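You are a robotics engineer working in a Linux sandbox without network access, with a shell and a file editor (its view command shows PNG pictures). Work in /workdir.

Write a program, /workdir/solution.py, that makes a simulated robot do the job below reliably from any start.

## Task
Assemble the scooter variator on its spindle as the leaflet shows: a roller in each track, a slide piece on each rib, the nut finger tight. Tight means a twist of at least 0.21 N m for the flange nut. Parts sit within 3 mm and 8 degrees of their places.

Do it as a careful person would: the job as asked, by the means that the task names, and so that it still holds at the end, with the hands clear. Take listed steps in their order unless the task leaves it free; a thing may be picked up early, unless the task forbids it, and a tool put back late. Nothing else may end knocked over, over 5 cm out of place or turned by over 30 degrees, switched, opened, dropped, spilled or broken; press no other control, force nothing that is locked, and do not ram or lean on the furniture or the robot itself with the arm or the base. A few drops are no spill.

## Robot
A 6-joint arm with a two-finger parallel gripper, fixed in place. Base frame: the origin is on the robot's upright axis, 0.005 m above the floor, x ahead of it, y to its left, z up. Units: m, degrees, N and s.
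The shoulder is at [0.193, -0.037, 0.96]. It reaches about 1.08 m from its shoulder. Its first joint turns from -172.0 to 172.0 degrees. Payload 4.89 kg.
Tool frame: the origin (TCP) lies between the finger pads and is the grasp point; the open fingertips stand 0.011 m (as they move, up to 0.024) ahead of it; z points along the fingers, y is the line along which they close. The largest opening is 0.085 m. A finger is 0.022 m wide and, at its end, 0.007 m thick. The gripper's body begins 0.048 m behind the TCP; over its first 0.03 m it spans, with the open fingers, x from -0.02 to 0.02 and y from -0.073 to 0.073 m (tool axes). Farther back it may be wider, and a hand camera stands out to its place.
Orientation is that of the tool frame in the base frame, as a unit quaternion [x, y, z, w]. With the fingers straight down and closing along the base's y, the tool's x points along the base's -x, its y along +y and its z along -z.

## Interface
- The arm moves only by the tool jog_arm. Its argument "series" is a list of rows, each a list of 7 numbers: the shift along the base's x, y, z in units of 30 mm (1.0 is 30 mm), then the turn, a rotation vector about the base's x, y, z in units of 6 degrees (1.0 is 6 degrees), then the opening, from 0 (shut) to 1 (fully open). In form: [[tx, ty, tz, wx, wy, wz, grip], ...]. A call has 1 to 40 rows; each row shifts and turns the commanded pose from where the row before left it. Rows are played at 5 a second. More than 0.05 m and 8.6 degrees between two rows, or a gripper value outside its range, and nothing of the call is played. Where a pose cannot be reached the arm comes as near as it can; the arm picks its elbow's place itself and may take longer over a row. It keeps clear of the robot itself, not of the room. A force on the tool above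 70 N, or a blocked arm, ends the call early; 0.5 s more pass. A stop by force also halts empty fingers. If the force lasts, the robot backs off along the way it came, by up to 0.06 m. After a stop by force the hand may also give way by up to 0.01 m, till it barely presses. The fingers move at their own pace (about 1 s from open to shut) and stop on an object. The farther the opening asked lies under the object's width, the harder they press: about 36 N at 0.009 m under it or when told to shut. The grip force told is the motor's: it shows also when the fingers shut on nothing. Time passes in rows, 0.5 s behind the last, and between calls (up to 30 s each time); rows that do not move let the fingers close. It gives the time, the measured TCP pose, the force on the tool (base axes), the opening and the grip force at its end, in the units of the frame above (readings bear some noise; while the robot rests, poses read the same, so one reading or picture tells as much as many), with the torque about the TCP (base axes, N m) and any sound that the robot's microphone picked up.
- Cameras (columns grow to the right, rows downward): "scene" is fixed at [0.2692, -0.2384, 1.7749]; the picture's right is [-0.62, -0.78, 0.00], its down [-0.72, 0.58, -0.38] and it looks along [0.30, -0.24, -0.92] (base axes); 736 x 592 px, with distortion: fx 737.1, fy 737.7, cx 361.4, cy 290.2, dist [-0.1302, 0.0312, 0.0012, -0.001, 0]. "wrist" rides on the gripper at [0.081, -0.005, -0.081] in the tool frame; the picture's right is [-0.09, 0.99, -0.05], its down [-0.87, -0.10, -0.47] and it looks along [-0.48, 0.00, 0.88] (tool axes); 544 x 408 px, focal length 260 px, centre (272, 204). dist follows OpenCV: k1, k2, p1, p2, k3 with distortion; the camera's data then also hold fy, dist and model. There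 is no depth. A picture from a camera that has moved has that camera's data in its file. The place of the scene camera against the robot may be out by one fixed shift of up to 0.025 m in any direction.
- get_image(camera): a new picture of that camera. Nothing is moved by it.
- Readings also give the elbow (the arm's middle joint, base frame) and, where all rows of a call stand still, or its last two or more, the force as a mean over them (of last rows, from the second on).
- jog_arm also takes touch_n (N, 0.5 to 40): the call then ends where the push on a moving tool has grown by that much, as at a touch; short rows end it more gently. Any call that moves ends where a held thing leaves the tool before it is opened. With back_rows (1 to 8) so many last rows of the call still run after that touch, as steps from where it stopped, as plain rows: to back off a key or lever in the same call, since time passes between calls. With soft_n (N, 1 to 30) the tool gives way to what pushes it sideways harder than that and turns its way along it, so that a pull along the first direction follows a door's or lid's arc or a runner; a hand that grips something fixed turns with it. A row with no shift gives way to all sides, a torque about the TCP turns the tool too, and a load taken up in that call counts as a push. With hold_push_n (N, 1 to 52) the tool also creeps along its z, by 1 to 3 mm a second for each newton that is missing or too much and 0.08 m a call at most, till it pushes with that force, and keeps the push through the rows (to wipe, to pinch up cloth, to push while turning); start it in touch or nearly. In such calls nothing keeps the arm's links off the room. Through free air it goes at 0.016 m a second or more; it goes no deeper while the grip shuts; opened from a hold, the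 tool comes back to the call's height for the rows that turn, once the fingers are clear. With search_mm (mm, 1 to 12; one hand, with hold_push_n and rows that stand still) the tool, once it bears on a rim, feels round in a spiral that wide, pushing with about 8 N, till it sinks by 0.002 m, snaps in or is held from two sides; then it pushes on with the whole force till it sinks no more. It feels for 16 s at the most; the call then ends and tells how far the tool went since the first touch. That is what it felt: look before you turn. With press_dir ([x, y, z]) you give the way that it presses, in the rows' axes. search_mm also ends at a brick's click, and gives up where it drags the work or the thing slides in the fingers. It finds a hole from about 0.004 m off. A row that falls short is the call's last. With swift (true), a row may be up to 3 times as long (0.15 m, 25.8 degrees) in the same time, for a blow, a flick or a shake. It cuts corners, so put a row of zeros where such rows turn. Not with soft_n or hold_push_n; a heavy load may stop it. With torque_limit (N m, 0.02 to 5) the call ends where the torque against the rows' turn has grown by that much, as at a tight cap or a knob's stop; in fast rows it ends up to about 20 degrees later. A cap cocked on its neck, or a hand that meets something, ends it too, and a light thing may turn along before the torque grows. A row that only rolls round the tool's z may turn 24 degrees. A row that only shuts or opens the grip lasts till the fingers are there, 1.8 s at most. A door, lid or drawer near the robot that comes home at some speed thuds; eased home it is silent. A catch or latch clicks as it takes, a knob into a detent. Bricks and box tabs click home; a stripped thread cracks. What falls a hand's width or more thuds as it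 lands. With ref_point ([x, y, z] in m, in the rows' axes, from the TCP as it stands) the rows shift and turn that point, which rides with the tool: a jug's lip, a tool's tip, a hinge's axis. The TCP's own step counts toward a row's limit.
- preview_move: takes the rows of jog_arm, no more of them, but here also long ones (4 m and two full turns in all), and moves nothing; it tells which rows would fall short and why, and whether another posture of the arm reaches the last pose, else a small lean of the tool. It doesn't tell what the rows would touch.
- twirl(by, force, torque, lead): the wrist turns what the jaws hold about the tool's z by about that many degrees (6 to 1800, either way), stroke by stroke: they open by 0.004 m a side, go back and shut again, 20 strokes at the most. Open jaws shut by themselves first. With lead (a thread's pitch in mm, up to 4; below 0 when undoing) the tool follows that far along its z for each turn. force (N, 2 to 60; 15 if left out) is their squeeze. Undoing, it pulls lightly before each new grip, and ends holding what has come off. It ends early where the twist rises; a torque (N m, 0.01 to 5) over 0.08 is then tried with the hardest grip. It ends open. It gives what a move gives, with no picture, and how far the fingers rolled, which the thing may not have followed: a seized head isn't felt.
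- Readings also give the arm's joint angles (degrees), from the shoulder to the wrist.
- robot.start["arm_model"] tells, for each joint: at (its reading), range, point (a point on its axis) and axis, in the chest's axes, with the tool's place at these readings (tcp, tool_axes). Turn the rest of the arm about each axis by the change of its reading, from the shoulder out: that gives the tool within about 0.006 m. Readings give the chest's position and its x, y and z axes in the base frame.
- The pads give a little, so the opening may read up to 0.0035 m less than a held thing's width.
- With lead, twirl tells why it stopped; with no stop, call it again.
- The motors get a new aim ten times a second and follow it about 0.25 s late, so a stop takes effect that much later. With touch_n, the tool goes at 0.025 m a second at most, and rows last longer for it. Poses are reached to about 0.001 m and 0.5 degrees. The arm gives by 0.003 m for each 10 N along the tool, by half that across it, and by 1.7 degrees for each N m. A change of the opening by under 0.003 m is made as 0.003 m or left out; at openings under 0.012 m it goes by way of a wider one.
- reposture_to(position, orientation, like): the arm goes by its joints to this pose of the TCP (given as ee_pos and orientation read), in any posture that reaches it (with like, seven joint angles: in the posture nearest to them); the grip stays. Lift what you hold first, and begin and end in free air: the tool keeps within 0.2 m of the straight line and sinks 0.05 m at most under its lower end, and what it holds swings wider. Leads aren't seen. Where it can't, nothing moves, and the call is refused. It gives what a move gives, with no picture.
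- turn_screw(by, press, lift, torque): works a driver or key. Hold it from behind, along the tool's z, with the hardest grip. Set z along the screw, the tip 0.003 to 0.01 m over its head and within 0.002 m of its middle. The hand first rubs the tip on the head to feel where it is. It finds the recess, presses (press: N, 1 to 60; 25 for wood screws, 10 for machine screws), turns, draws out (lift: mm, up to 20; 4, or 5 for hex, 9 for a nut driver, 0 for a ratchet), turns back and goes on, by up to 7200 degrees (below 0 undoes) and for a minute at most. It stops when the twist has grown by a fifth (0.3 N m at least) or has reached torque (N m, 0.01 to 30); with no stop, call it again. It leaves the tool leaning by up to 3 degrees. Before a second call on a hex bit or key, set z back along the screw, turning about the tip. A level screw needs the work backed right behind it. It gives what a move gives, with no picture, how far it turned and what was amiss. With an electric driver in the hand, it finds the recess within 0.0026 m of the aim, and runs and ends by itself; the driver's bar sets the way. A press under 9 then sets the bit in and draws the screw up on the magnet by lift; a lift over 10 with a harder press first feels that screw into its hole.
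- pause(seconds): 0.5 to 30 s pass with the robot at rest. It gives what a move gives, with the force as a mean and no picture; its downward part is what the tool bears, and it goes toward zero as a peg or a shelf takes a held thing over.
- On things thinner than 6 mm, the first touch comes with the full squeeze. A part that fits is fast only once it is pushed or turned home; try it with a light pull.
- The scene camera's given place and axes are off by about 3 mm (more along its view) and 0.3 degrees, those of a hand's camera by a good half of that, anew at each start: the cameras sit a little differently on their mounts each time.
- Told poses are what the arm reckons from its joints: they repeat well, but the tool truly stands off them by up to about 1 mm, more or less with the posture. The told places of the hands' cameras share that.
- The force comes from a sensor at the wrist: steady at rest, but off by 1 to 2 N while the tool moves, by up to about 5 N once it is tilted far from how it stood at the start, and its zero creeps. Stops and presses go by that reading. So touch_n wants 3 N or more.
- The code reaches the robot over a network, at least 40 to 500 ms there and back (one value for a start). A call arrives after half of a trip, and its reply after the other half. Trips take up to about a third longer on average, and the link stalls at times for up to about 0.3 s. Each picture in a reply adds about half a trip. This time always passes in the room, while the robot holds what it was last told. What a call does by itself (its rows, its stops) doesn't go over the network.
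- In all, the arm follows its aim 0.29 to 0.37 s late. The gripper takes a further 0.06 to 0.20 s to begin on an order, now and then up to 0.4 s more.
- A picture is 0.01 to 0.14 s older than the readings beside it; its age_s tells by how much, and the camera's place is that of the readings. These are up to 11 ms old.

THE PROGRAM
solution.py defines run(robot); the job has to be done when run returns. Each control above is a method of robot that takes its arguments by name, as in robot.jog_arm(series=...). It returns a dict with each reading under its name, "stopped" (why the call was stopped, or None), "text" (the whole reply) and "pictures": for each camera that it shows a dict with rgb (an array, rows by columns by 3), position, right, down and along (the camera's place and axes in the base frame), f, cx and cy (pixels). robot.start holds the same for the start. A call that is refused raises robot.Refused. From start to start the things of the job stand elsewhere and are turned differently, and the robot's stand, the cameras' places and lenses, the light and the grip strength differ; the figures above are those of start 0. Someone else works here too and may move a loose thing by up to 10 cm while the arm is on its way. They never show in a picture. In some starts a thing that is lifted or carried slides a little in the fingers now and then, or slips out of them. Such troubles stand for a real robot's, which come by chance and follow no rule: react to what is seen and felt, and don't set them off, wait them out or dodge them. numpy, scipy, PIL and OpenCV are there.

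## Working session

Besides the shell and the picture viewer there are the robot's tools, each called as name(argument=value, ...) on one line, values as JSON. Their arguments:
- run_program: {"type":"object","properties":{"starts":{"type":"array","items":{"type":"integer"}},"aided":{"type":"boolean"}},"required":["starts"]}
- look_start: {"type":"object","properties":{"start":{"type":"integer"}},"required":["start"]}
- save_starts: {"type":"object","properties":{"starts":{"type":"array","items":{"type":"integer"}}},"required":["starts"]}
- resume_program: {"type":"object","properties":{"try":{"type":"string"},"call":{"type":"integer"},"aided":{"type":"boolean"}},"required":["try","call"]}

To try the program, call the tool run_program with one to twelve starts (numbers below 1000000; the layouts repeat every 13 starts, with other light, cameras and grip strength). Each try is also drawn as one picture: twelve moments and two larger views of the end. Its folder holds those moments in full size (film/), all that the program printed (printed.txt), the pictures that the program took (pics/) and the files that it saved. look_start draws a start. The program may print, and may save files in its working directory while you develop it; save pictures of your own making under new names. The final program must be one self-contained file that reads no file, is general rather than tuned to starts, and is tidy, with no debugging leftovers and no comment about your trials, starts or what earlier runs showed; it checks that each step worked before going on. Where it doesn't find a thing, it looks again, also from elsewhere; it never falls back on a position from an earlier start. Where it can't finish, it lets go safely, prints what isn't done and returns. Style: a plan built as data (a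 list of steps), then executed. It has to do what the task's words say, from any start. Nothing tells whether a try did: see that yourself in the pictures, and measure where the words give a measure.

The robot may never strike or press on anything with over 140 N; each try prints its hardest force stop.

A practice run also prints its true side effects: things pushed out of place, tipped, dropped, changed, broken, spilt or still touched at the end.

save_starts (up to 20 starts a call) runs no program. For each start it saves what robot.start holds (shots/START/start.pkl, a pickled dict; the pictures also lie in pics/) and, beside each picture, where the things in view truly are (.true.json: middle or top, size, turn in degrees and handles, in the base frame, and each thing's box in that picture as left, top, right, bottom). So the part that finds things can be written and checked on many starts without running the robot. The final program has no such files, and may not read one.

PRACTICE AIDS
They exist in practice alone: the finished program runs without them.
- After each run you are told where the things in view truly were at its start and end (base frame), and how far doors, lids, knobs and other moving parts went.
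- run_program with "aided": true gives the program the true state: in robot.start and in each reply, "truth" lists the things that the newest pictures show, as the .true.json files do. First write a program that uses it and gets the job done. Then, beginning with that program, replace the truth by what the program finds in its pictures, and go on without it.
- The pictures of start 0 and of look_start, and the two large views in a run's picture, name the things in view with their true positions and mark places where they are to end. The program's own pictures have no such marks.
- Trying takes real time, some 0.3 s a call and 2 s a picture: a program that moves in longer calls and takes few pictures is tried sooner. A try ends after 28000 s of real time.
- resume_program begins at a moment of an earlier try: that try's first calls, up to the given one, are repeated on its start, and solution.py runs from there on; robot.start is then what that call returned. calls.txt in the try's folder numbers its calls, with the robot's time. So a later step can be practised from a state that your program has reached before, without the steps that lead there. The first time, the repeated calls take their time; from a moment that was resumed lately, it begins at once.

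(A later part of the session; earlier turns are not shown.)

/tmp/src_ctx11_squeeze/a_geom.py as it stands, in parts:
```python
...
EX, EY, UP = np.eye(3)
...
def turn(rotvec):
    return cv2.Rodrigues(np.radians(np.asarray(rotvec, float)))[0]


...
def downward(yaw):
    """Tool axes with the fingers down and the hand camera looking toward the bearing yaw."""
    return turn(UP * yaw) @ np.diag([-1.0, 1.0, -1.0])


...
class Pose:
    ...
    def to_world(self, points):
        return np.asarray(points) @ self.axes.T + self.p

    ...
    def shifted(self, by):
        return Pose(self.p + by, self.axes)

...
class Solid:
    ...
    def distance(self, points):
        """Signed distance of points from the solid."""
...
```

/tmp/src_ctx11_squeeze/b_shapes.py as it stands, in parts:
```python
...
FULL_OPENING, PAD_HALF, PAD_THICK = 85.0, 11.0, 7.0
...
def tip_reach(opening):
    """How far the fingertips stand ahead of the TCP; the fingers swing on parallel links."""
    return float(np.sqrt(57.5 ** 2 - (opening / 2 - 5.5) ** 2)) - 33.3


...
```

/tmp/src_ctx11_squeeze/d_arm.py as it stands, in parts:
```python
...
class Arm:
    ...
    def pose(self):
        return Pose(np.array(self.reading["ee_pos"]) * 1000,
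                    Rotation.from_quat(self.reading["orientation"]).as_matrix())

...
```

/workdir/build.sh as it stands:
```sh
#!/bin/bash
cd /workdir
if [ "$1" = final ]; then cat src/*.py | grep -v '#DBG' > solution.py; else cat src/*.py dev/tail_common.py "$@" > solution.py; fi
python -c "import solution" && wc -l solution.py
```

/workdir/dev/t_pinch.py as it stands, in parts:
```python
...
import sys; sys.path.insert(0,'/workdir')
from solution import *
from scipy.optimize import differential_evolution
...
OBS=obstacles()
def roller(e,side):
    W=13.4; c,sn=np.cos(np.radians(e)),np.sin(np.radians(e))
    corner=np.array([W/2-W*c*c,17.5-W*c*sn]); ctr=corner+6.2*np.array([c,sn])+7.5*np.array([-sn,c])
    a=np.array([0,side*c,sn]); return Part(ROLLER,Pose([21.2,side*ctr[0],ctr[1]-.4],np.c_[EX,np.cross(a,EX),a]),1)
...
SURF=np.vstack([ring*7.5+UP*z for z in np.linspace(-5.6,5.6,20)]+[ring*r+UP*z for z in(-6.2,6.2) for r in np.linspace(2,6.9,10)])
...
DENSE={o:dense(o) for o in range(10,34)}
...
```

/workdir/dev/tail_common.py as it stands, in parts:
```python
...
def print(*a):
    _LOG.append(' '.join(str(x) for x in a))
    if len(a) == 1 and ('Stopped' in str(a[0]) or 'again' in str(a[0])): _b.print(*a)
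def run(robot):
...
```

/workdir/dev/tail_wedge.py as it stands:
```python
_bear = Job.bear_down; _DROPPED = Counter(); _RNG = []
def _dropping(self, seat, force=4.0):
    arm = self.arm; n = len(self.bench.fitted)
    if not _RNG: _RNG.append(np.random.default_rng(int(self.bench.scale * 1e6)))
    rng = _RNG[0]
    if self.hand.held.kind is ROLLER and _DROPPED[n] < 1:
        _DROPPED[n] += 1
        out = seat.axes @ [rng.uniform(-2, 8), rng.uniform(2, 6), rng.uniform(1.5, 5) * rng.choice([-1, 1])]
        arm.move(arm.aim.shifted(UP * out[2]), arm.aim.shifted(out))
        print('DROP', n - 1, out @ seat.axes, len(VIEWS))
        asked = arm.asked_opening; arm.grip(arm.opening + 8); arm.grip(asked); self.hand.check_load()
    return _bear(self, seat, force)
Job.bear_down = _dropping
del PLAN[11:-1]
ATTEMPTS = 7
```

run_program(starts=[150,143,148], aided=true)

```text
start 150: the program ran to its end; ended at 72 s after 29 calls; force stops 0; side effects: none; picture: runs/057_start150/film.png
truly, at the start (base frame, m): steel drive bush middle [0.684, 0.228, 0.751], turned -46.0 degrees; sliding pulley middle [0.73, 0.341, 0.754], turned 169.0 degrees; green roller middle [0.62, 0.099, 0.742], turned -2.0 degrees; green roller middle [0.818, 0.015, 0.752], turned -10.0 degrees; green roller middle [0.656, -0.16, 0.742], turned -165.0 degrees; green roller middle [0.835, 0.293, 0.742], turned 35.0 degrees; green roller middle [0.92, 0.195, 0.742], turned 1.0 degrees; green roller middle [0.865, 0.216, 0.748], turned 18.0 degrees; gold ramp plate middle [0.84, 0.358, 0.741], turned -30.0 degrees; white slide piece middle [0.656, 0.259, 0.742], turned 134.0 degrees; white slide piece middle [0.663, -0.104, 0.742], turned -94.0 degrees; white slide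 piece middle [0.656, 0.147, 0.742], turned -94.0 degrees; black thrust washer middle [0.782, 0.046, 0.748], turned -114.0 degrees; flange nut middle [0.692, 0.186, 0.74], turned -144.0 degrees
truly, at the end (base frame, m): steel drive bush middle [0.684, 0.228, 0.751], turned -46.0 degrees; sliding pulley middle [0.73, 0.341, 0.754], turned 169.0 degrees; green roller middle [0.62, 0.099, 0.742], turned -2.0 degrees; green roller middle [0.818, 0.015, 0.752], turned -10.0 degrees; green roller middle [0.656, -0.16, 0.742], turned -165.0 degrees; green roller middle [0.835, 0.293, 0.742], turned 35.0 degrees; green roller middle [0.92, 0.195, 0.742], turned 1.0 degrees; green roller middle [0.865, 0.216, 0.748], turned 18.0 degrees; gold ramp plate middle [0.84, 0.358, 0.741], turned -30.0 degrees; white slide piece middle [0.656, 0.259, 0.742], turned 134.0 degrees; white slide piece middle [0.663, -0.104, 0.742], turned -94.0 degrees; white slide piece middle [0.656, 0.147, 0.742], turned -94.0 degrees; black thrust washer middle [0.782, 0.046, 0.748], turned -114.0 degrees; flange nut middle [0.692, 0.186, 0.74], turned -144.0 degrees; scooter variator leaflet middle [1.065, 0.114, 0.857], turned -95.0 degrees
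Stopped: Kind(name='ramp plate', edges=array([[ 12.15,   1.6 ,  13.  , ...,   0.  ,   1.  ,   0.  ],
       [ 11.32,   4.69,  13.  , ...,   0.  ,   1.  ,   0.  ],
       [  9.72,   7.46,  13.  , ...,   0.  ,   1.  ,   0.  ],
       ...,
       [-14.07, -34.86,   3.  , ...,   0.  ,   1.  ,   0.  ],
       [-14.78, -36.1 ,   3.  , ...,   0.  ,   1.  ,   0.  ],
       [-15.49, -37.33,   3.  , ...,   0.  ,   1.  ,   0.  ]], shape=(160, 15)), solids=[Solid(pose=<<run_path>.Pose object at 0x7fd7bd2a9a90>, height=3.0, radius=42, half=(0.0, 0.0), bore=-inf), Solid(pose=<<run_path>.Pose object at 0x7fd7bd2a98b0>, height=10.1, radius=12.25, half=(0.0, 0.0), bore=-inf)], bite=8.2, offset=0.0, rests=((array([[1., 0., 0.],
       [0., 1., 0.],
       [0., 0., 1.]]), 120),), rings=((42, 3.0), (12.25, 13.0), (5.9, 13.0)), colour=None, centred=True)

start 143: the program ran to its end; ended at 80 s after 29 calls; force stops 0; side effects: none; picture: runs/057_start143/film.png
truly, at the start (base frame, m): steel drive bush middle [0.586, -0.378, 0.752], turned -45.0 degrees; sliding pulley middle [0.801, -0.302, 0.754], turned -142.0 degrees; green roller middle [0.571, -0.734, 0.743], turned 92.0 degrees; green roller middle [0.581, -0.429, 0.741], turned 68.0 degrees; green roller middle [0.639, -0.581, 0.743], turned -100.0 degrees; green roller middle [0.735, -0.324, 0.743], turned 19.0 degrees; green roller middle [0.464, -0.704, 0.743], turned 125.0 degrees; green roller middle [0.693, -0.295, 0.743], turned -176.0 degrees; gold ramp plate middle [0.845, -0.398, 0.742], turned -64.0 degrees; white slide piece middle [0.737, -0.534, 0.743], turned 177.0 degrees; white slide piece middle [0.662, -0.313, 0.743], turned 65.0 degrees; white slide piece middle [0.648,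 -0.28, 0.743], turned -17.0 degrees; black thrust washer middle [0.513, -0.529, 0.748], turned -158.0 degrees; flange nut middle [0.519, -0.37, 0.741], turned -50.0 degrees
truly, at the end (base frame, m): steel drive bush middle [0.586, -0.378, 0.752], turned -45.0 degrees; sliding pulley middle [0.801, -0.302, 0.754], turned -142.0 degrees; green roller middle [0.571, -0.734, 0.743], turned 92.0 degrees; green roller middle [0.581, -0.429, 0.741], turned 68.0 degrees; green roller middle [0.639, -0.581, 0.743], turned -100.0 degrees; green roller middle [0.735, -0.324, 0.743], turned 19.0 degrees; green roller middle [0.464, -0.704, 0.743], turned 125.0 degrees; green roller middle [0.693, -0.295, 0.743], turned -176.0 degrees; gold ramp plate middle [0.845, -0.398, 0.742], turned -64.0 degrees; white slide piece middle [0.737, -0.534, 0.743], turned 177.0 degrees; white slide piece middle [0.662, -0.313, 0.743], turned 65.0 degrees; white slide piece middle [0.648, -0.28, 0.743], turned -17.0 degrees; black thrust washer middle [0.513, -0.529, 0.748], turned -158.0 degrees; flange nut middle [0.519, -0.37, 0.741], turned -50.0 degrees; scooter variator leaflet middle [0.844, -0.647, 0.875], turned -142.0 degrees
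Stopped: Kind(name='ramp plate', edges=array([[ 12.15,   1.6 ,  13.  , ...,   0.  ,   1.  ,   0.  ],
       [ 11.32,   4.69,  13.  , ...,   0.  ,   1.  ,   0.  ],
       [  9.72,   7.46,  13.  , ...,   0.  ,   1.  ,   0.  ],
       ...,
       [-14.07, -34.86,   3.  , ...,   0.  ,   1.  ,   0.  ],
       [-14.78, -36.1 ,   3.  , ...,   0.  ,   1.  ,   0.  ],
       [-15.49, -37.33,   3.  , ...,   0.  ,   1.  ,   0.  ]], shape=(160, 15)), solids=[Solid(pose=<<run_path>.Pose object at 0x7f741e911a90>, height=3.0, radius=42, half=(0.0, 0.0), bore=-inf), Solid(pose=<<run_path>.Pose object at 0x7f741e9118b0>, height=10.1, radius=12.25, half=(0.0, 0.0), bore=-inf)], bite=8.2, offset=0.0, rests=((array([[1., 0., 0.],
       [0., 1., 0.],
       [0., 0., 1.]]), 120),), rings=((42, 3.0), (12.25, 13.0), (5.9, 13.0)), colour=None, centred=True)

start 148: the program ran to its end; ended at 71 s after 29 calls; force stops 0; side effects: none; picture: runs/057_start148/film.png
truly, at the start (base frame, m): steel drive bush middle [0.72, 0.281, 0.751], turned -45.0 degrees; sliding pulley middle [0.784, 0.385, 0.753], turned -64.0 degrees; green roller middle [0.848, 0.114, 0.742], turned 0.0 degrees; green roller middle [0.804, 0.148, 0.742], turned 11.0 degrees; green roller middle [0.945, -0.092, 0.742], turned 176.0 degrees; green roller middle [0.942, 0.216, 0.747], turned 133.0 degrees; green roller middle [0.976, -0.026, 0.742], turned 4.0 degrees; green roller middle [0.825, 0.027, 0.752], turned 23.0 degrees; gold ramp plate middle [0.959, 0.374, 0.741], turned -95.0 degrees; white slide piece middle [0.794, 0.196, 0.742], turned 25.0 degrees; white slide piece middle [0.716, 0.192, 0.742], turned -86.0 degrees; white slide piece middle [0.811, 0.07, 0.752], turned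 38.0 degrees; black thrust washer middle [0.875, 0.041, 0.747], turned -117.0 degrees; flange nut middle [0.855, 0.3, 0.74], turned 28.0 degrees
truly, at the end (base frame, m): steel drive bush middle [0.72, 0.281, 0.751], turned -45.0 degrees; sliding pulley middle [0.784, 0.385, 0.753], turned -64.0 degrees; green roller middle [0.848, 0.114, 0.742], turned 0.0 degrees; green roller middle [0.804, 0.148, 0.742], turned 11.0 degrees; green roller middle [0.945, -0.092, 0.742], turned 176.0 degrees; green roller middle [0.942, 0.216, 0.747], turned 133.0 degrees; green roller middle [0.976, -0.026, 0.742], turned 4.0 degrees; green roller middle [0.825, 0.027, 0.752], turned 23.0 degrees; gold ramp plate middle [0.959, 0.374, 0.741], turned -95.0 degrees; white slide piece middle [0.794, 0.196, 0.742], turned 25.0 degrees; white slide piece middle [0.716, 0.192, 0.742], turned -86.0 degrees; white slide piece middle [0.811, 0.07, 0.752], turned 38.0 degrees; black thrust washer middle [0.875, 0.041, 0.747], turned -117.0 degrees; flange nut middle [0.855, 0.3, 0.74], turned 28.0 degrees; scooter variator leaflet middle [1.153, 0.121, 0.862], turned -87.0 degrees
Stopped: Kind(name='ramp plate', edges=array([[ 12.15,   1.6 ,  13.  , ...,   0.  ,   1.  ,   0.  ],
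       [ 11.32,   4.69,  13.  , ...,   0.  ,   1.  ,   0.  ],
       [  9.72,   7.46,  13.  , ...,   0.  ,   1.  ,   0.  ],
       ...,
       [-14.07, -34.86,   3.  , ...,   0.  ,   1.  ,   0.  ],
       [-14.78, -36.1 ,   3.  , ...,   0.  ,   1.  ,   0.  ],
       [-15.49, -37.33,   3.  , ...,   0.  ,   1.  ,   0.  ]], shape=(160, 15)), solids=[Solid(pose=<<run_path>.Pose object at 0x7f4cdc92da90>, height=3.0, radius=42, half=(0.0, 0.0), bore=-inf), Solid(pose=<<run_path>.Pose object at 0x7f4cdc92d8b0>, height=10.1, radius=12.25, half=(0.0, 0.0), bore=-inf)], bite=8.2, offset=0.0, rests=((array([[1., 0., 0.],
       [0., 1., 0.],
       [0., 0., 1.]]), 120),), rings=((42, 3.0), (12.25, 13.0), (5.9, 13.0)), colour=None, centred=True)
```

```bash
cd /workdir && sed -i 's/^del PLAN.*/_do = Job.do; Job.do = lambda self, step: None if any(step is s for s in PLAN[11:-1]) else _do(self, step)/' dev/tail_wedge.py && sed -i "s/if len(a) == 1 and ('Stopped' in str(a\[0\]) or 'again' in str(a\[0\])): _b.print(\*a)/if len(a) == 1 and ('Stopped' in str(a[0]) or 'again' in str(a[0])) and not (_QUIET and 'slipped' in a[0]): _b.print(str(a[0])[:150])/" dev/tail_common.py && echo "_QUIET = False" >> dev/tail_common.py && echo "_QUIET = True" >> dev/tail_wedge.py && ./build.sh dev/tail_wedge.py
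```

```text
2319 solution.py
```

run_program(starts=[150,143,148], aided=true)

```text
start 150: the program ran to its end; ended at 1930 s after 903 calls; force stops 0; side effects: none; picture: runs/058_start150/film.png
truly, at the start (base frame, m): steel drive bush middle [0.684, 0.228, 0.751], turned -46.0 degrees; sliding pulley middle [0.73, 0.341, 0.754], turned 169.0 degrees; green roller middle [0.62, 0.099, 0.742], turned -2.0 degrees; green roller middle [0.818, 0.015, 0.752], turned -10.0 degrees; green roller middle [0.656, -0.16, 0.742], turned -165.0 degrees; green roller middle [0.835, 0.293, 0.742], turned 35.0 degrees; green roller middle [0.92, 0.195, 0.742], turned 1.0 degrees; green roller middle [0.865, 0.216, 0.748], turned 18.0 degrees; gold ramp plate middle [0.84, 0.358, 0.741], turned -30.0 degrees; white slide piece middle [0.656, 0.259, 0.742], turned 134.0 degrees; white slide piece middle [0.663, -0.104, 0.742], turned -94.0 degrees; white slide piece middle [0.656, 0.147, 0.742], turned -94.0 degrees; black thrust washer middle [0.782, 0.046, 0.748], turned -114.0 degrees; flange nut middle [0.692, 0.186, 0.74], turned -144.0 degrees
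truly, at the end (base frame, m): steel drive bush middle [0.812, 0.191, 0.79], turned -69.0 degrees; sliding pulley middle [0.812, 0.191, 0.793], turned 156.0 degrees; green roller middle [0.62, 0.099, 0.742], turned -2.0 degrees; green roller middle [0.818, 0.015, 0.752], turned -10.0 degrees; green roller middle [0.792, 0.2, 0.792], turned -24.0 degrees; green roller middle [0.811, 0.212, 0.794], turned 84.0 degrees; green roller middle [0.92, 0.195, 0.742], turned 1.0 degrees; green roller middle [0.865, 0.216, 0.748], turned 18.0 degrees; gold ramp plate middle [0.84, 0.358, 0.741], turned -30.0 degrees; white slide piece middle [0.656, 0.259, 0.742], turned 134.0 degrees; white slide piece middle [0.663, -0.104, 0.742], turned -94.0 degrees; white slide piece middle [0.656, 0.147, 0.742], turned -94.0 degrees; black thrust washer middle [0.782, 0.046, 0.748], turned -114.0 degrees; flange nut middle [0.692, 0.186, 0.74], turned -144.0 degrees; scooter variator leaflet middle [1.065, 0.114, 0.857], turned -95.0 degrees
sliding pulley over the bush: the fingers did not close on the part as planned; trying again
roller 1 into a track: the fingers met something on the way down; trying again
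roller 1 into a track: the fingers did not close on the part as planned; trying again
  wedged again twist 15 q 0.75[22.11 -0.94 21.54 -0.95 -0.23  0.19]
roller 2 into a track: the part does not sit in its seat; trying again
  wedged again twist 15 q 0.82[22.09  0.9  21.17 -0.05 -0.79  0.61]
roller 2 into a track: the fingers did not close on the part as planned; trying again
  wedged again twist 15 q 0.76[21.5   0.53 20.13 -0.01 -0.64  0.77]
roller 2 into a track: the fingers did not close on the part as planned; trying again
  wedged again twist 0 q 0.76[22.13  1.01 21.11 -0.03 -0.84  0.55]
roller 2 into a track: the fingers did not close on the part as planned; trying again
roller 2 into a track: the fingers met something on the way down; trying again
  wedged again twist 15 q 0.78[21.86  0.86 21.25 -0.05 -0.78  0.63]
roller 2 into a track: the fingers did not close on the part as planned; trying again
Stopped: 7 attempts came to nothing

start 143: the program ran to its end; ended at 1302 s after 554 calls; force stops 0; side effects: none; picture: runs/058_start143/film.png
truly, at the start (base frame, m): steel drive bush middle [0.586, -0.378, 0.752], turned -45.0 degrees; sliding pulley middle [0.801, -0.302, 0.754], turned -142.0 degrees; green roller middle [0.571, -0.734, 0.743], turned 92.0 degrees; green roller middle [0.581, -0.429, 0.741], turned 68.0 degrees; green roller middle [0.639, -0.581, 0.743], turned -100.0 degrees; green roller middle [0.735, -0.324, 0.743], turned 19.0 degrees; green roller middle [0.464, -0.704, 0.743], turned 125.0 degrees; green roller middle [0.693, -0.295, 0.743], turned -176.0 degrees; gold ramp plate middle [0.845, -0.398, 0.742], turned -64.0 degrees; white slide piece middle [0.737, -0.534, 0.743], turned 177.0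 degrees; white slide piece middle [0.662, -0.313, 0.743], turned 65.0 degrees; white slide piece middle [0.648, -0.28, 0.743], turned -17.0 degrees; black thrust washer middle [0.513, -0.529, 0.748], turned -158.0 degrees; flange nut middle [0.519, -0.37, 0.741], turned -50.0 degrees
truly, at the end (base frame, m): steel drive bush middle [0.692, -0.441, 0.79], turned -64.0 degrees; sliding pulley middle [0.692, -0.44, 0.793], turned -154.0 degrees; green roller middle [0.571, -0.734, 0.743], turned 92.0 degrees; green roller middle [0.581, -0.429, 0.741], turned 68.0 degrees; green roller middle [0.639, -0.581, 0.743], turned -100.0 degrees; green roller middle [0.735, -0.324, 0.743], turned 19.0 degrees; green roller middle [0.675, -0.428, 0.793], turned -34.0 degrees; green roller middle [0.693, -0.419, 0.794], turned -150.0 degrees; gold ramp plate middle [0.845, -0.398, 0.742], turned -64.0 degrees; white slide piece middle [0.737, -0.534, 0.743], turned 177.0 degrees; white slide piece middle [0.662, -0.313, 0.743], turned 65.0 degrees; white slide piece middle [0.648, -0.28, 0.743], turned -17.0 degrees; black thrust washer middle [0.513, -0.529, 0.748], turned -158.0 degrees; flange nut middle [0.519, -0.37, 0.741], turned -50.0 degrees; scooter variator leaflet middle [0.844, -0.647, 0.875], turned -142.0 degrees
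  wedged again twist 0 q 0.75[19.54  0.14 20.35 -1.    0.    0.05]
  wedged again twist 0 q 0.74[21.4   0.74 21.04 -0.01 -0.8   0.61]
roller 2 into a track: the fingers did not close on the part as planned; trying again
roller 2 into a track: the fingers met something on the way down; trying again
roller 2 into a track: the fingers met something on the way down; trying again
  wedged again twist 0 q 0.75[22.22  0.49 21.25 -0.06 -0.74  0.67]
roller 2 into a track: the fingers did not close on the part as planned; trying again
  wedged again twist 0 q 0.72[21.88  1.07 21.15 -0.04 -0.82  0.57]
roller 2 into a track: the fingers did not close on the part as planned; trying again
roller 2 into a track: the fingers met something on the way down; trying again
Stopped: 7 attempts came to nothing

start 148: the program ran to its end; ended at 1245 s after 616 calls; force stops 0; side effects: none; picture: runs/058_start148/film.png
truly, at the start (base frame, m): steel drive bush middle [0.72, 0.281, 0.751], turned -45.0 degrees; sliding pulley middle [0.784, 0.385, 0.753], turned -64.0 degrees; green roller middle [0.848, 0.114, 0.742], turned 0.0 degrees; green roller middle [0.804, 0.148, 0.742], turned 11.0 degrees; green roller middle [0.945, -0.092, 0.742], turned 176.0 degrees; green roller middle [0.942, 0.216, 0.747], turned 133.0 degrees; green roller middle [0.976, -0.026, 0.742], turned 4.0 degrees; green roller middle [0.825, 0.027, 0.752], turned 23.0 degrees; gold ramp plate middle [0.959, 0.374, 0.741], turned -95.0 degrees; white slide piece middle [0.794, 0.196, 0.742], turned 25.0 degrees; white slide piece middle [0.716, 0.192, 0.742], turned -86.0 degrees; white slide piece middle [0.811, 0.07, 0.752], turned 38.0 degrees; black thrust washer middle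 [0.875, 0.041, 0.747], turned -117.0 degrees; flange nut middle [0.855, 0.3, 0.74], turned 28.0 degrees
truly, at the end (base frame, m): steel drive bush middle [0.888, 0.201, 0.789], turned -64.0 degrees; sliding pulley middle [0.888, 0.201, 0.792], turned -93.0 degrees; green roller middle [0.848, 0.114, 0.742], turned 0.0 degrees; green roller middle [0.887, 0.18, 0.792], turned 87.0 degrees; green roller middle [0.868, 0.191, 0.792], turned 27.0 degrees; green roller middle [0.87, 0.213, 0.792], turned -33.0 degrees; green roller middle [0.906, 0.189, 0.793], turned -32.0 degrees; green roller middle [0.825, 0.027, 0.752], turned 23.0 degrees; gold ramp plate middle [0.959, 0.374, 0.741], turned -95.0 degrees; white slide piece middle [0.742, 0.208, 0.742], turned 27.0 degrees; white slide piece middle [0.716, 0.192, 0.742], turned -86.0 degrees; white slide piece middle [0.811, 0.07, 0.752], turned 38.0 degrees; black thrust washer middle [0.875, 0.041, 0.747], turned -117.0 degrees; flange nut middle [0.855, 0.3, 0.74], turned 28.0 degrees; scooter variator leaflet middle [1.153, 0.121, 0.862], turned -87.0 degrees
roller 1 into a track: the fingers met something on the way down; trying again
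  wedged again twist 0 q 0.77[21.78  0.68 21.39 -0.05 -0.72  0.7 ]
roller 2 into a track: the fingers met something on the way down; trying again
  wedged again twist 0 q 0.71[21.1  -0.48 20.42 -0.05  0.71  0.7 ]
roller 3 into a track: the fingers met something on the way down; trying again
  wedged again twist -15 q 0.64[21.19  0.77 19.94 -0.08 -0.69  0.72]
  wedged again twist -60 q 0.69[21.02  0.09 20.54 -0.06 -0.61  0.79]
Stopped: row 24 steps farther than a row can; nothing moved
```

```bash
cd /workdir && for s in 150 143 148; do echo == $s; grep -A200 -m1 DROP runs/058_start$s/log.txt | grep -E "DROP|wedged|^pick.*False|width.*for|left.*width|set down|trying|true up|Error|tight" | grep -v slipped | sed 's/roller . into a track: the//; s/; trying again//; s/pick roller final False//; s/ before.*//' | cut -c1-100; done; tail -22 runs/058_start148/log.txt | grep -E "^    [a-z]" | cut -c1-120
```

```text
== 150
DROP 1 [ 1.66  4.27 -2.46] 34
 lean [ 15. -42.   0.] roll -159 open 21.6 tips 61.5 
 fingers met something on the way down
 lean [ 12. -33.   0.] roll 20 open 21.5 tips 62.1 
  width 0.0 for 18.9, left 1.5
 fingers did not close on the part as planned
true up sliding pulley [-0.76  0.94 -0.  ] 15.0
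  wedged again twist 15 q 0.75[22.11 -0.94 21.54 -0.95 -0.23  0.19]
 lean [ 31. -37.   0.] roll -149 open 18.5 tips 59.2 
  left -0.3 width 14.4 view 101 q 0.59
  set down [ -75.   -105.      7.62] left 0.2 lean [0. 0. 0.] drop -0.5
  left 0.1 width 12.5 view 104 q 0.80
true up sliding pulley [-1.41  0.06 -0.  ] -19.4
  left 0.0 width 12.9 view 131 q 0.73
DROP 2 [ 1.45  5.06 -4.19] 133
 lean [44.  8.  0.] roll -73 open 23.5 tips 60.1 
  left -0.0 width 12.9 view 160 q 0.73
  set down [-105.    -75.      7.66] left -0.2 lean [ 29. -34.   0.] drop -0.9
  left 0.4 width 12.9 view 163 q 0.75
 part does not sit in its seat
true up sliding pulley [ 0.38 -0.17  0.  ] 15.0
  wedged again twist 15 q 0.82[22.09  0.9  21.17 -0.05 -0.79  0.61]
 lean [-48.  -5.   0.] roll 59 open 20.5 tips 58.6 
  width 0.0 for 19.9, left -0.6
 fingers did not close on the part as planned
true up sliding pulley [ 0.2  -0.12  0.  ] -8.8
true up sliding pulley [0.04 0.01 0.  ] 15.0
  wedged again twist 15 q 0.76[21.5   0.53 20.13 -0.01 -0.64  0.77]
 lean [-48.  -8.   0.] roll 62 open 20.8 tips 57.4 
  width 0.0 for 19.4, left 0.5
 fingers did not close on the part as planned
true up sliding pulley [ 0.3  -0.63  0.  ] -10.2
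true up sliding pulley [ 0.11 -0.44  0.  ] -10.1
  wedged again twist 0 q 0.76[22.13  1.01 21.11 -0.03 -0.84  0.55]
 lean [-48.  -3.   0.] roll 57 open 20.5 tips 58.7 
  width 0.0 for 19.8, left -0.5
 fingers did not close on the part as planned
== 143
DROP 1 [ 6.71  4.79 -2.7 ] 26
  wedged again twist 0 q 0.75[19.54  0.14 20.35 -1.    0.    0.05]
 lean [ 26. -41.   0.] roll -69 open 18.5 tips 57.1 
  left -0.2 width 14.9 view 42 q 0.44
  set down [  15.   -105.      6.26] left -0.1 lean [0. 0. 0.] drop -0.8
 lean [-25. -24.   0.] roll -3 open 23.0 tips 1.5 
  left -0.5 width 15.1 view 47 q 0.66
  set down [   0.  -105.     7.5] left 0.2 lean [ 33. -35.   0.] drop 1.5
  left -0.2 width 12.4 view 52 q 0.76
  left 0.3 width 12.4 view 58 q 0.66
DROP 2 [5.45 3.91 2.61] 60
  wedged again twist 0 q 0.74[21.4   0.74 21.04 -0.01 -0.8   0.61]
 lean [-48.  -1.   0.] roll 139 open 20.2 tips 57.7 
  width 0.0 for 19.6, left -0.2
 fingers did not close on the part as planned
 lean [-34.  -6.   0.] roll -44 open 27.4 tips 61.2 
 fingers met something on the way down
 lean [-44.  -8.   0.] roll 134 open 24.3 tips 60.5 
 fingers met something on the way down
true up sliding pulley [-0.57  1.04  0.  ] 4.0
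true up sliding pulley [-0.67  0.74  0.  ] 4.0
  wedged again twist 0 q 0.75[22.22  0.49 21.25 -0.06 -0.74  0.67]
 lean [-48.   4.   0.] roll 133 open 20.8 tips 57.7 
  width 0.0 for 19.5, left 0.2
 fingers did not close on the part as planned
true up sliding pulley [-0.15 -0.88 -0.  ] 7.9
true up sliding pulley [-0.19 -1.29 -0.  ] 7.9
  wedged again twist 0 q 0.72[21.88  1.07 21.15 -0.04 -0.82  0.57]
 lean [-48.   5.   0.] roll 132 open 20.2 tips 57.8 
  width 0.0 for 19.5, left -0.4
 fingers did not close on the part as planned
true up sliding pulley [0.1  1.08 0.  ] 6.5
true up sliding pulley [0.15 0.72 0.  ] 6.5
 lean [-35.   0.   0.] roll -56 open 27.5 tips 61.1 
 fingers met something on the way down
Not done: roller 2 into a track; roller 3 into a track; roller 4 into a track; roller 5 into a track
== 148
DROP 1 [6.44 2.79 1.89] 31
 lean [-15. -42.   0.] roll 147 open 27.4 tips 61.3 
 fingers met something on the way down
  wedged again twist 0 q 0.77[21.78  0.68 21.39 -0.05 -0.72  0.7 ]
 lean [-31. -37.   0.] roll 140 open 20.8 tips 57.5 
  left -0.3 width 15.6 view 61 q 0.28
  set down [ -45.   -105.      7.52] left 1.0 lean [0. 0. 0.] drop 0.2
  left -0.1 width 12.4 view 64 q 0.73
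  left -0.3 width 12.4 view 72 q 0.66
DROP 2 [ 2.6   5.83 -3.23] 74
 lean [45. -0.  0.] roll -81 open 27.2 tips 59.0 
 fingers met something on the way down
  wedged again twist 0 q 0.71[21.1  -0.48 20.42 -0.05  0.71  0.7 ]
 lean [47. -9.  0.] roll -74 open 19.0 tips 56.6 
  left 0.2 width 13.6 view 106 q 0.44
  set down [ -45.   -105.      7.53] left 0.2 lean [0. 0. 0.] drop -0.5
  left -0.3 width 12.4 view 110 q 0.80
true up sliding pulley [ 0.78 -1.14 -0.  ] 4.7
  left 0.4 width 12.4 view 118 q 0.66
DROP 3 [6.64 2.53 1.98] 120
 lean [44.  8.  0.] roll -71 open 22.1 tips 59.7 
 fingers met something on the way down
true up sliding pulley [ 0.33 -1.   -0.  ] -15.0
  wedged again twist -15 q 0.64[21.19  0.77 19.94 -0.08 -0.69  0.72]
 lean [47. -9.  0.] roll -74 open 20.5 tips 56.2 
  left 0.2 width 14.4 view 155 q 0.41
  set down [  45.   -105.      7.51] left 0.4 lean [0. 0. 0.] drop -0.3
  left 0.5 width 12.4 view 160 q 0.67
  left -0.2 width 12.4 view 169 q 0.60
DROP 4 [ 1.32  5.53 -2.06] 171
true up sliding pulley [ 0.67 -0.66 -0.  ] -60.0
  wedged again twist -60 q 0.69[21.02  0.09 20.54 -0.06 -0.61  0.79]
 lean [23. 42.  0.] roll -44 open 20.2 tips 56.8 
Not done: roller 4 into a track; roller 5 into a track; roller 6 into a track; count the rollers; ra
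    self.travel(tool.shifted(UP * HOVER), opening)
    if arm.move(*way, goal, opening=opening, pace=25 if self.held else 40):
    stopped = self.call("jog_arm", leg[-1], series=rows, **limits)
    r = _call(self, control, aim, **a)
    self.reading = getattr(self.robot, control)(**arguments)
```

```bash
cd /workdir/dev && cat > t_pinch3.py <<'EOF'
from t_pinch import *
def J(v,r,verbose=False):
    yaw,tilt,lean,dx,dz=v
    axes=turn(UP*yaw)@turn(EX*lean)@downward(0)@turn(EY*tilt)
    q=(r.pose.to_world(SURF)-r.pose.p)@axes
    def ext(d):
        m=q[(-q[:,0]<dx+d*axes[2,0])&(q[:,2]<dz-d*axes[2,2]),1]
        return (m.min(),m.max()) if len(m)>5 else (0,0)
    w=[np.ptp(ext(d)) for d in(-2,0,1)]
    if w[0]<9: return 50
    slope=(w[1]-w[0])/2; opening=int(np.ceil(w[2]+2.4))
    tool=Pose(r.pose.p+axes@[PAD_HALF-dx,np.mean(ext(1)),dz-tip_reach(w[1])],axes)
    P=tool.to_world(DENSE[opening]); P=P[np.linalg.norm(P-[0,0,30],axis=1)<56]
    ds=[o.distance(P).min() for o in OBS]; room=min(ds)
    if verbose: print(np.array(v),'slope %.2f width %.1f open %d room %.1f'%(slope,w[1],opening,room),np.argsort(ds)[:3])
    return slope+1.5*max(0,0.4-room)-0.05*room
if __name__=='__main__':
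  side=int(sys.argv[1])
  for e in (28,34,39,44,50,56):
    for ll in ((-30,0),(0,35)):
        r=roller(e,side); r.pose=r.pose.shifted([.3,0,.3])
        res=differential_evolution(J,[(-20,25),(30,50),ll,(-3,4),(-4,3)],args=(r,),maxiter=30,popsize=9,seed=1,polish=False,tol=0)
        print(e,side,end=' '); J(res.x,r,True); sys.stdout.flush()
EOF
(OMP_NUM_THREADS=1 timeout 570 python t_pinch3.py -1 > /tmp/p1.txt & OMP_NUM_THREADS=1 timeout 570 python t_pinch3.py 1 > /tmp/p2.txt; wait); cat /tmp/p1.txt; echo; cat /tmp/p2.txt
```

```text
Traceback (most recent call last):
  File "/workdir/dev/t_pinch3.py", line 23, in <module>
    print(e,side,end=' '); J(res.x,r,True); sys.stdout.flush()
    ~~~~~^^^^^^^^^^^^^^^^
TypeError: print() got an unexpected keyword argument 'end'
Traceback (most recent call last):
  File "/workdir/dev/t_pinch3.py", line 23, in <module>
    print(e,side,end=' '); J(res.x,r,True); sys.stdout.flush()
    ~~~~~^^^^^^^^^^^^^^^^
TypeError: print() got an unexpected keyword argument 'end'
```

```bash
cd /workdir/dev && sed -i 's/^from solution import \*/from solution import *\nfrom builtins import print/' t_pinch.py
(OMP_NUM_THREADS=1 timeout 570 python t_pinch3.py -1 > /tmp/p1.txt & OMP_NUM_THREADS=1 timeout 570 python t_pinch3.py 1 > /tmp/p2.txt; wait); cat /tmp/p1.txt; echo; cat /tmp/p2.txt
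```

```text
28 -1 [ 3.9 33.8 -0.7 -1.1 -1.6] slope 0.31 width 13.7 open 18 room 0.1 [ 7  2 22]
28 -1 [18.3 36.2 12.6  3.  -0.7] slope 0.24 width 18.4 open 21 room 0.0 [ 2  7 15]
34 -1 [ -4.9  43.  -24.9  -1.7  -3.4] slope 0.15 width 12.9 open 16 room -1.0 [ 7 22  1]
34 -1 [16.4 37.9 12.4  2.5 -0.4] slope 0.25 width 18.6 open 22 room -0.1 [ 7 14 15]
39 -1 [-19.6  48.9  -6.6   2.1   0.1] slope 0.59 width 17.4 open 21 room -0.7 [ 7  2 23]
39 -1 [13.9 36.5 17.4  2.2 -2.7] slope 0.95 width 16.3 open 20 room 0.4 [23  5 15]
44 -1 [ -8.2  47.4 -28.4  -1.2  -2. ] slope 0.17 width 13.5 open 17 room -1.1 [ 7  1 22]
44 -1 [15.2 37.9 17.9  1.4 -2.8] slope 0.85 width 16.0 open 20 room 0.5 [5 1 4]
50 -1 [-12.3  49.8  -3.1   3.4  -0.6] slope 0.27 width 18.5 open 21 room -0.6 [ 7 23  1]
50 -1 [11.6 44.7 14.9  0.3 -1.5] slope 0.56 width 16.6 open 20 room 0.5 [ 1 23  7]
56 -1 [-10.6  49.9  -3.8   2.8   0.9] slope 0.05 width 18.7 open 22 room -0.8 [ 7 23  2]
56 -1 [11.9 45.1 14.6  0.2 -0.9] slope 0.31 width 16.4 open 20 room 0.4 [23  4  1]

28 1 [ 2.8 42.8 -0.1 -1.  -1.5] slope 0.39 width 13.9 open 18 room 1.1 [7 2 4]
28 1 [ 6.3 49.5 11.1 -0.4 -1.9] slope 0.09 width 13.5 open 17 room 2.0 [23  7  4]
34 1 [ 1.5 39.4 -0.1  1.1 -1.5] slope 0.73 width 15.9 open 19 room 0.5 [ 7  2 23]
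34 1 [ 5.7 49.7 13.6 -0.8 -2. ] slope 0.10 width 13.5 open 17 room 1.3 [23  1  4]
39 1 [-6.5 48.5 -7.4  3.1  0.6] slope 0.07 width 18.6 open 21 room -0.6 [ 7 16 23]
39 1 [ 6.9 44.8 16.5 -0.2 -2.1] slope 0.17 width 13.7 open 17 room 0.5 [23  1  4]
44 1 [-10.4  46.6  -6.4   3.4  -0.6] slope 0.22 width 18.5 open 22 room -0.6 [ 7 23  5]
44 1 [ 7.5 48.  15.9 -0.7 -1.8] slope 0.35 width 13.8 open 18 room 0.6 [23  1  5]
50 1 [-2.4 49.  -0.5  3.7  1.1] slope 0.02 width 18.7 open 22 room -0.8 [ 7 23 22]
50 1 [11.4 46.9 12.1  0.7 -0.7] slope 0.72 width 16.6 open 20 room 0.7 [ 1  5 23]
56 1 [-14.8  46.5  -8.6   1.9   0.2] slope 0.41 width 17.8 open 21 room -0.7 [ 7 23  2]
56 1 [11.8 46.4 16.3 -1.  -2.6] slope 1.28 width 12.1 open 18 room 0.7 [1 4 5]
```

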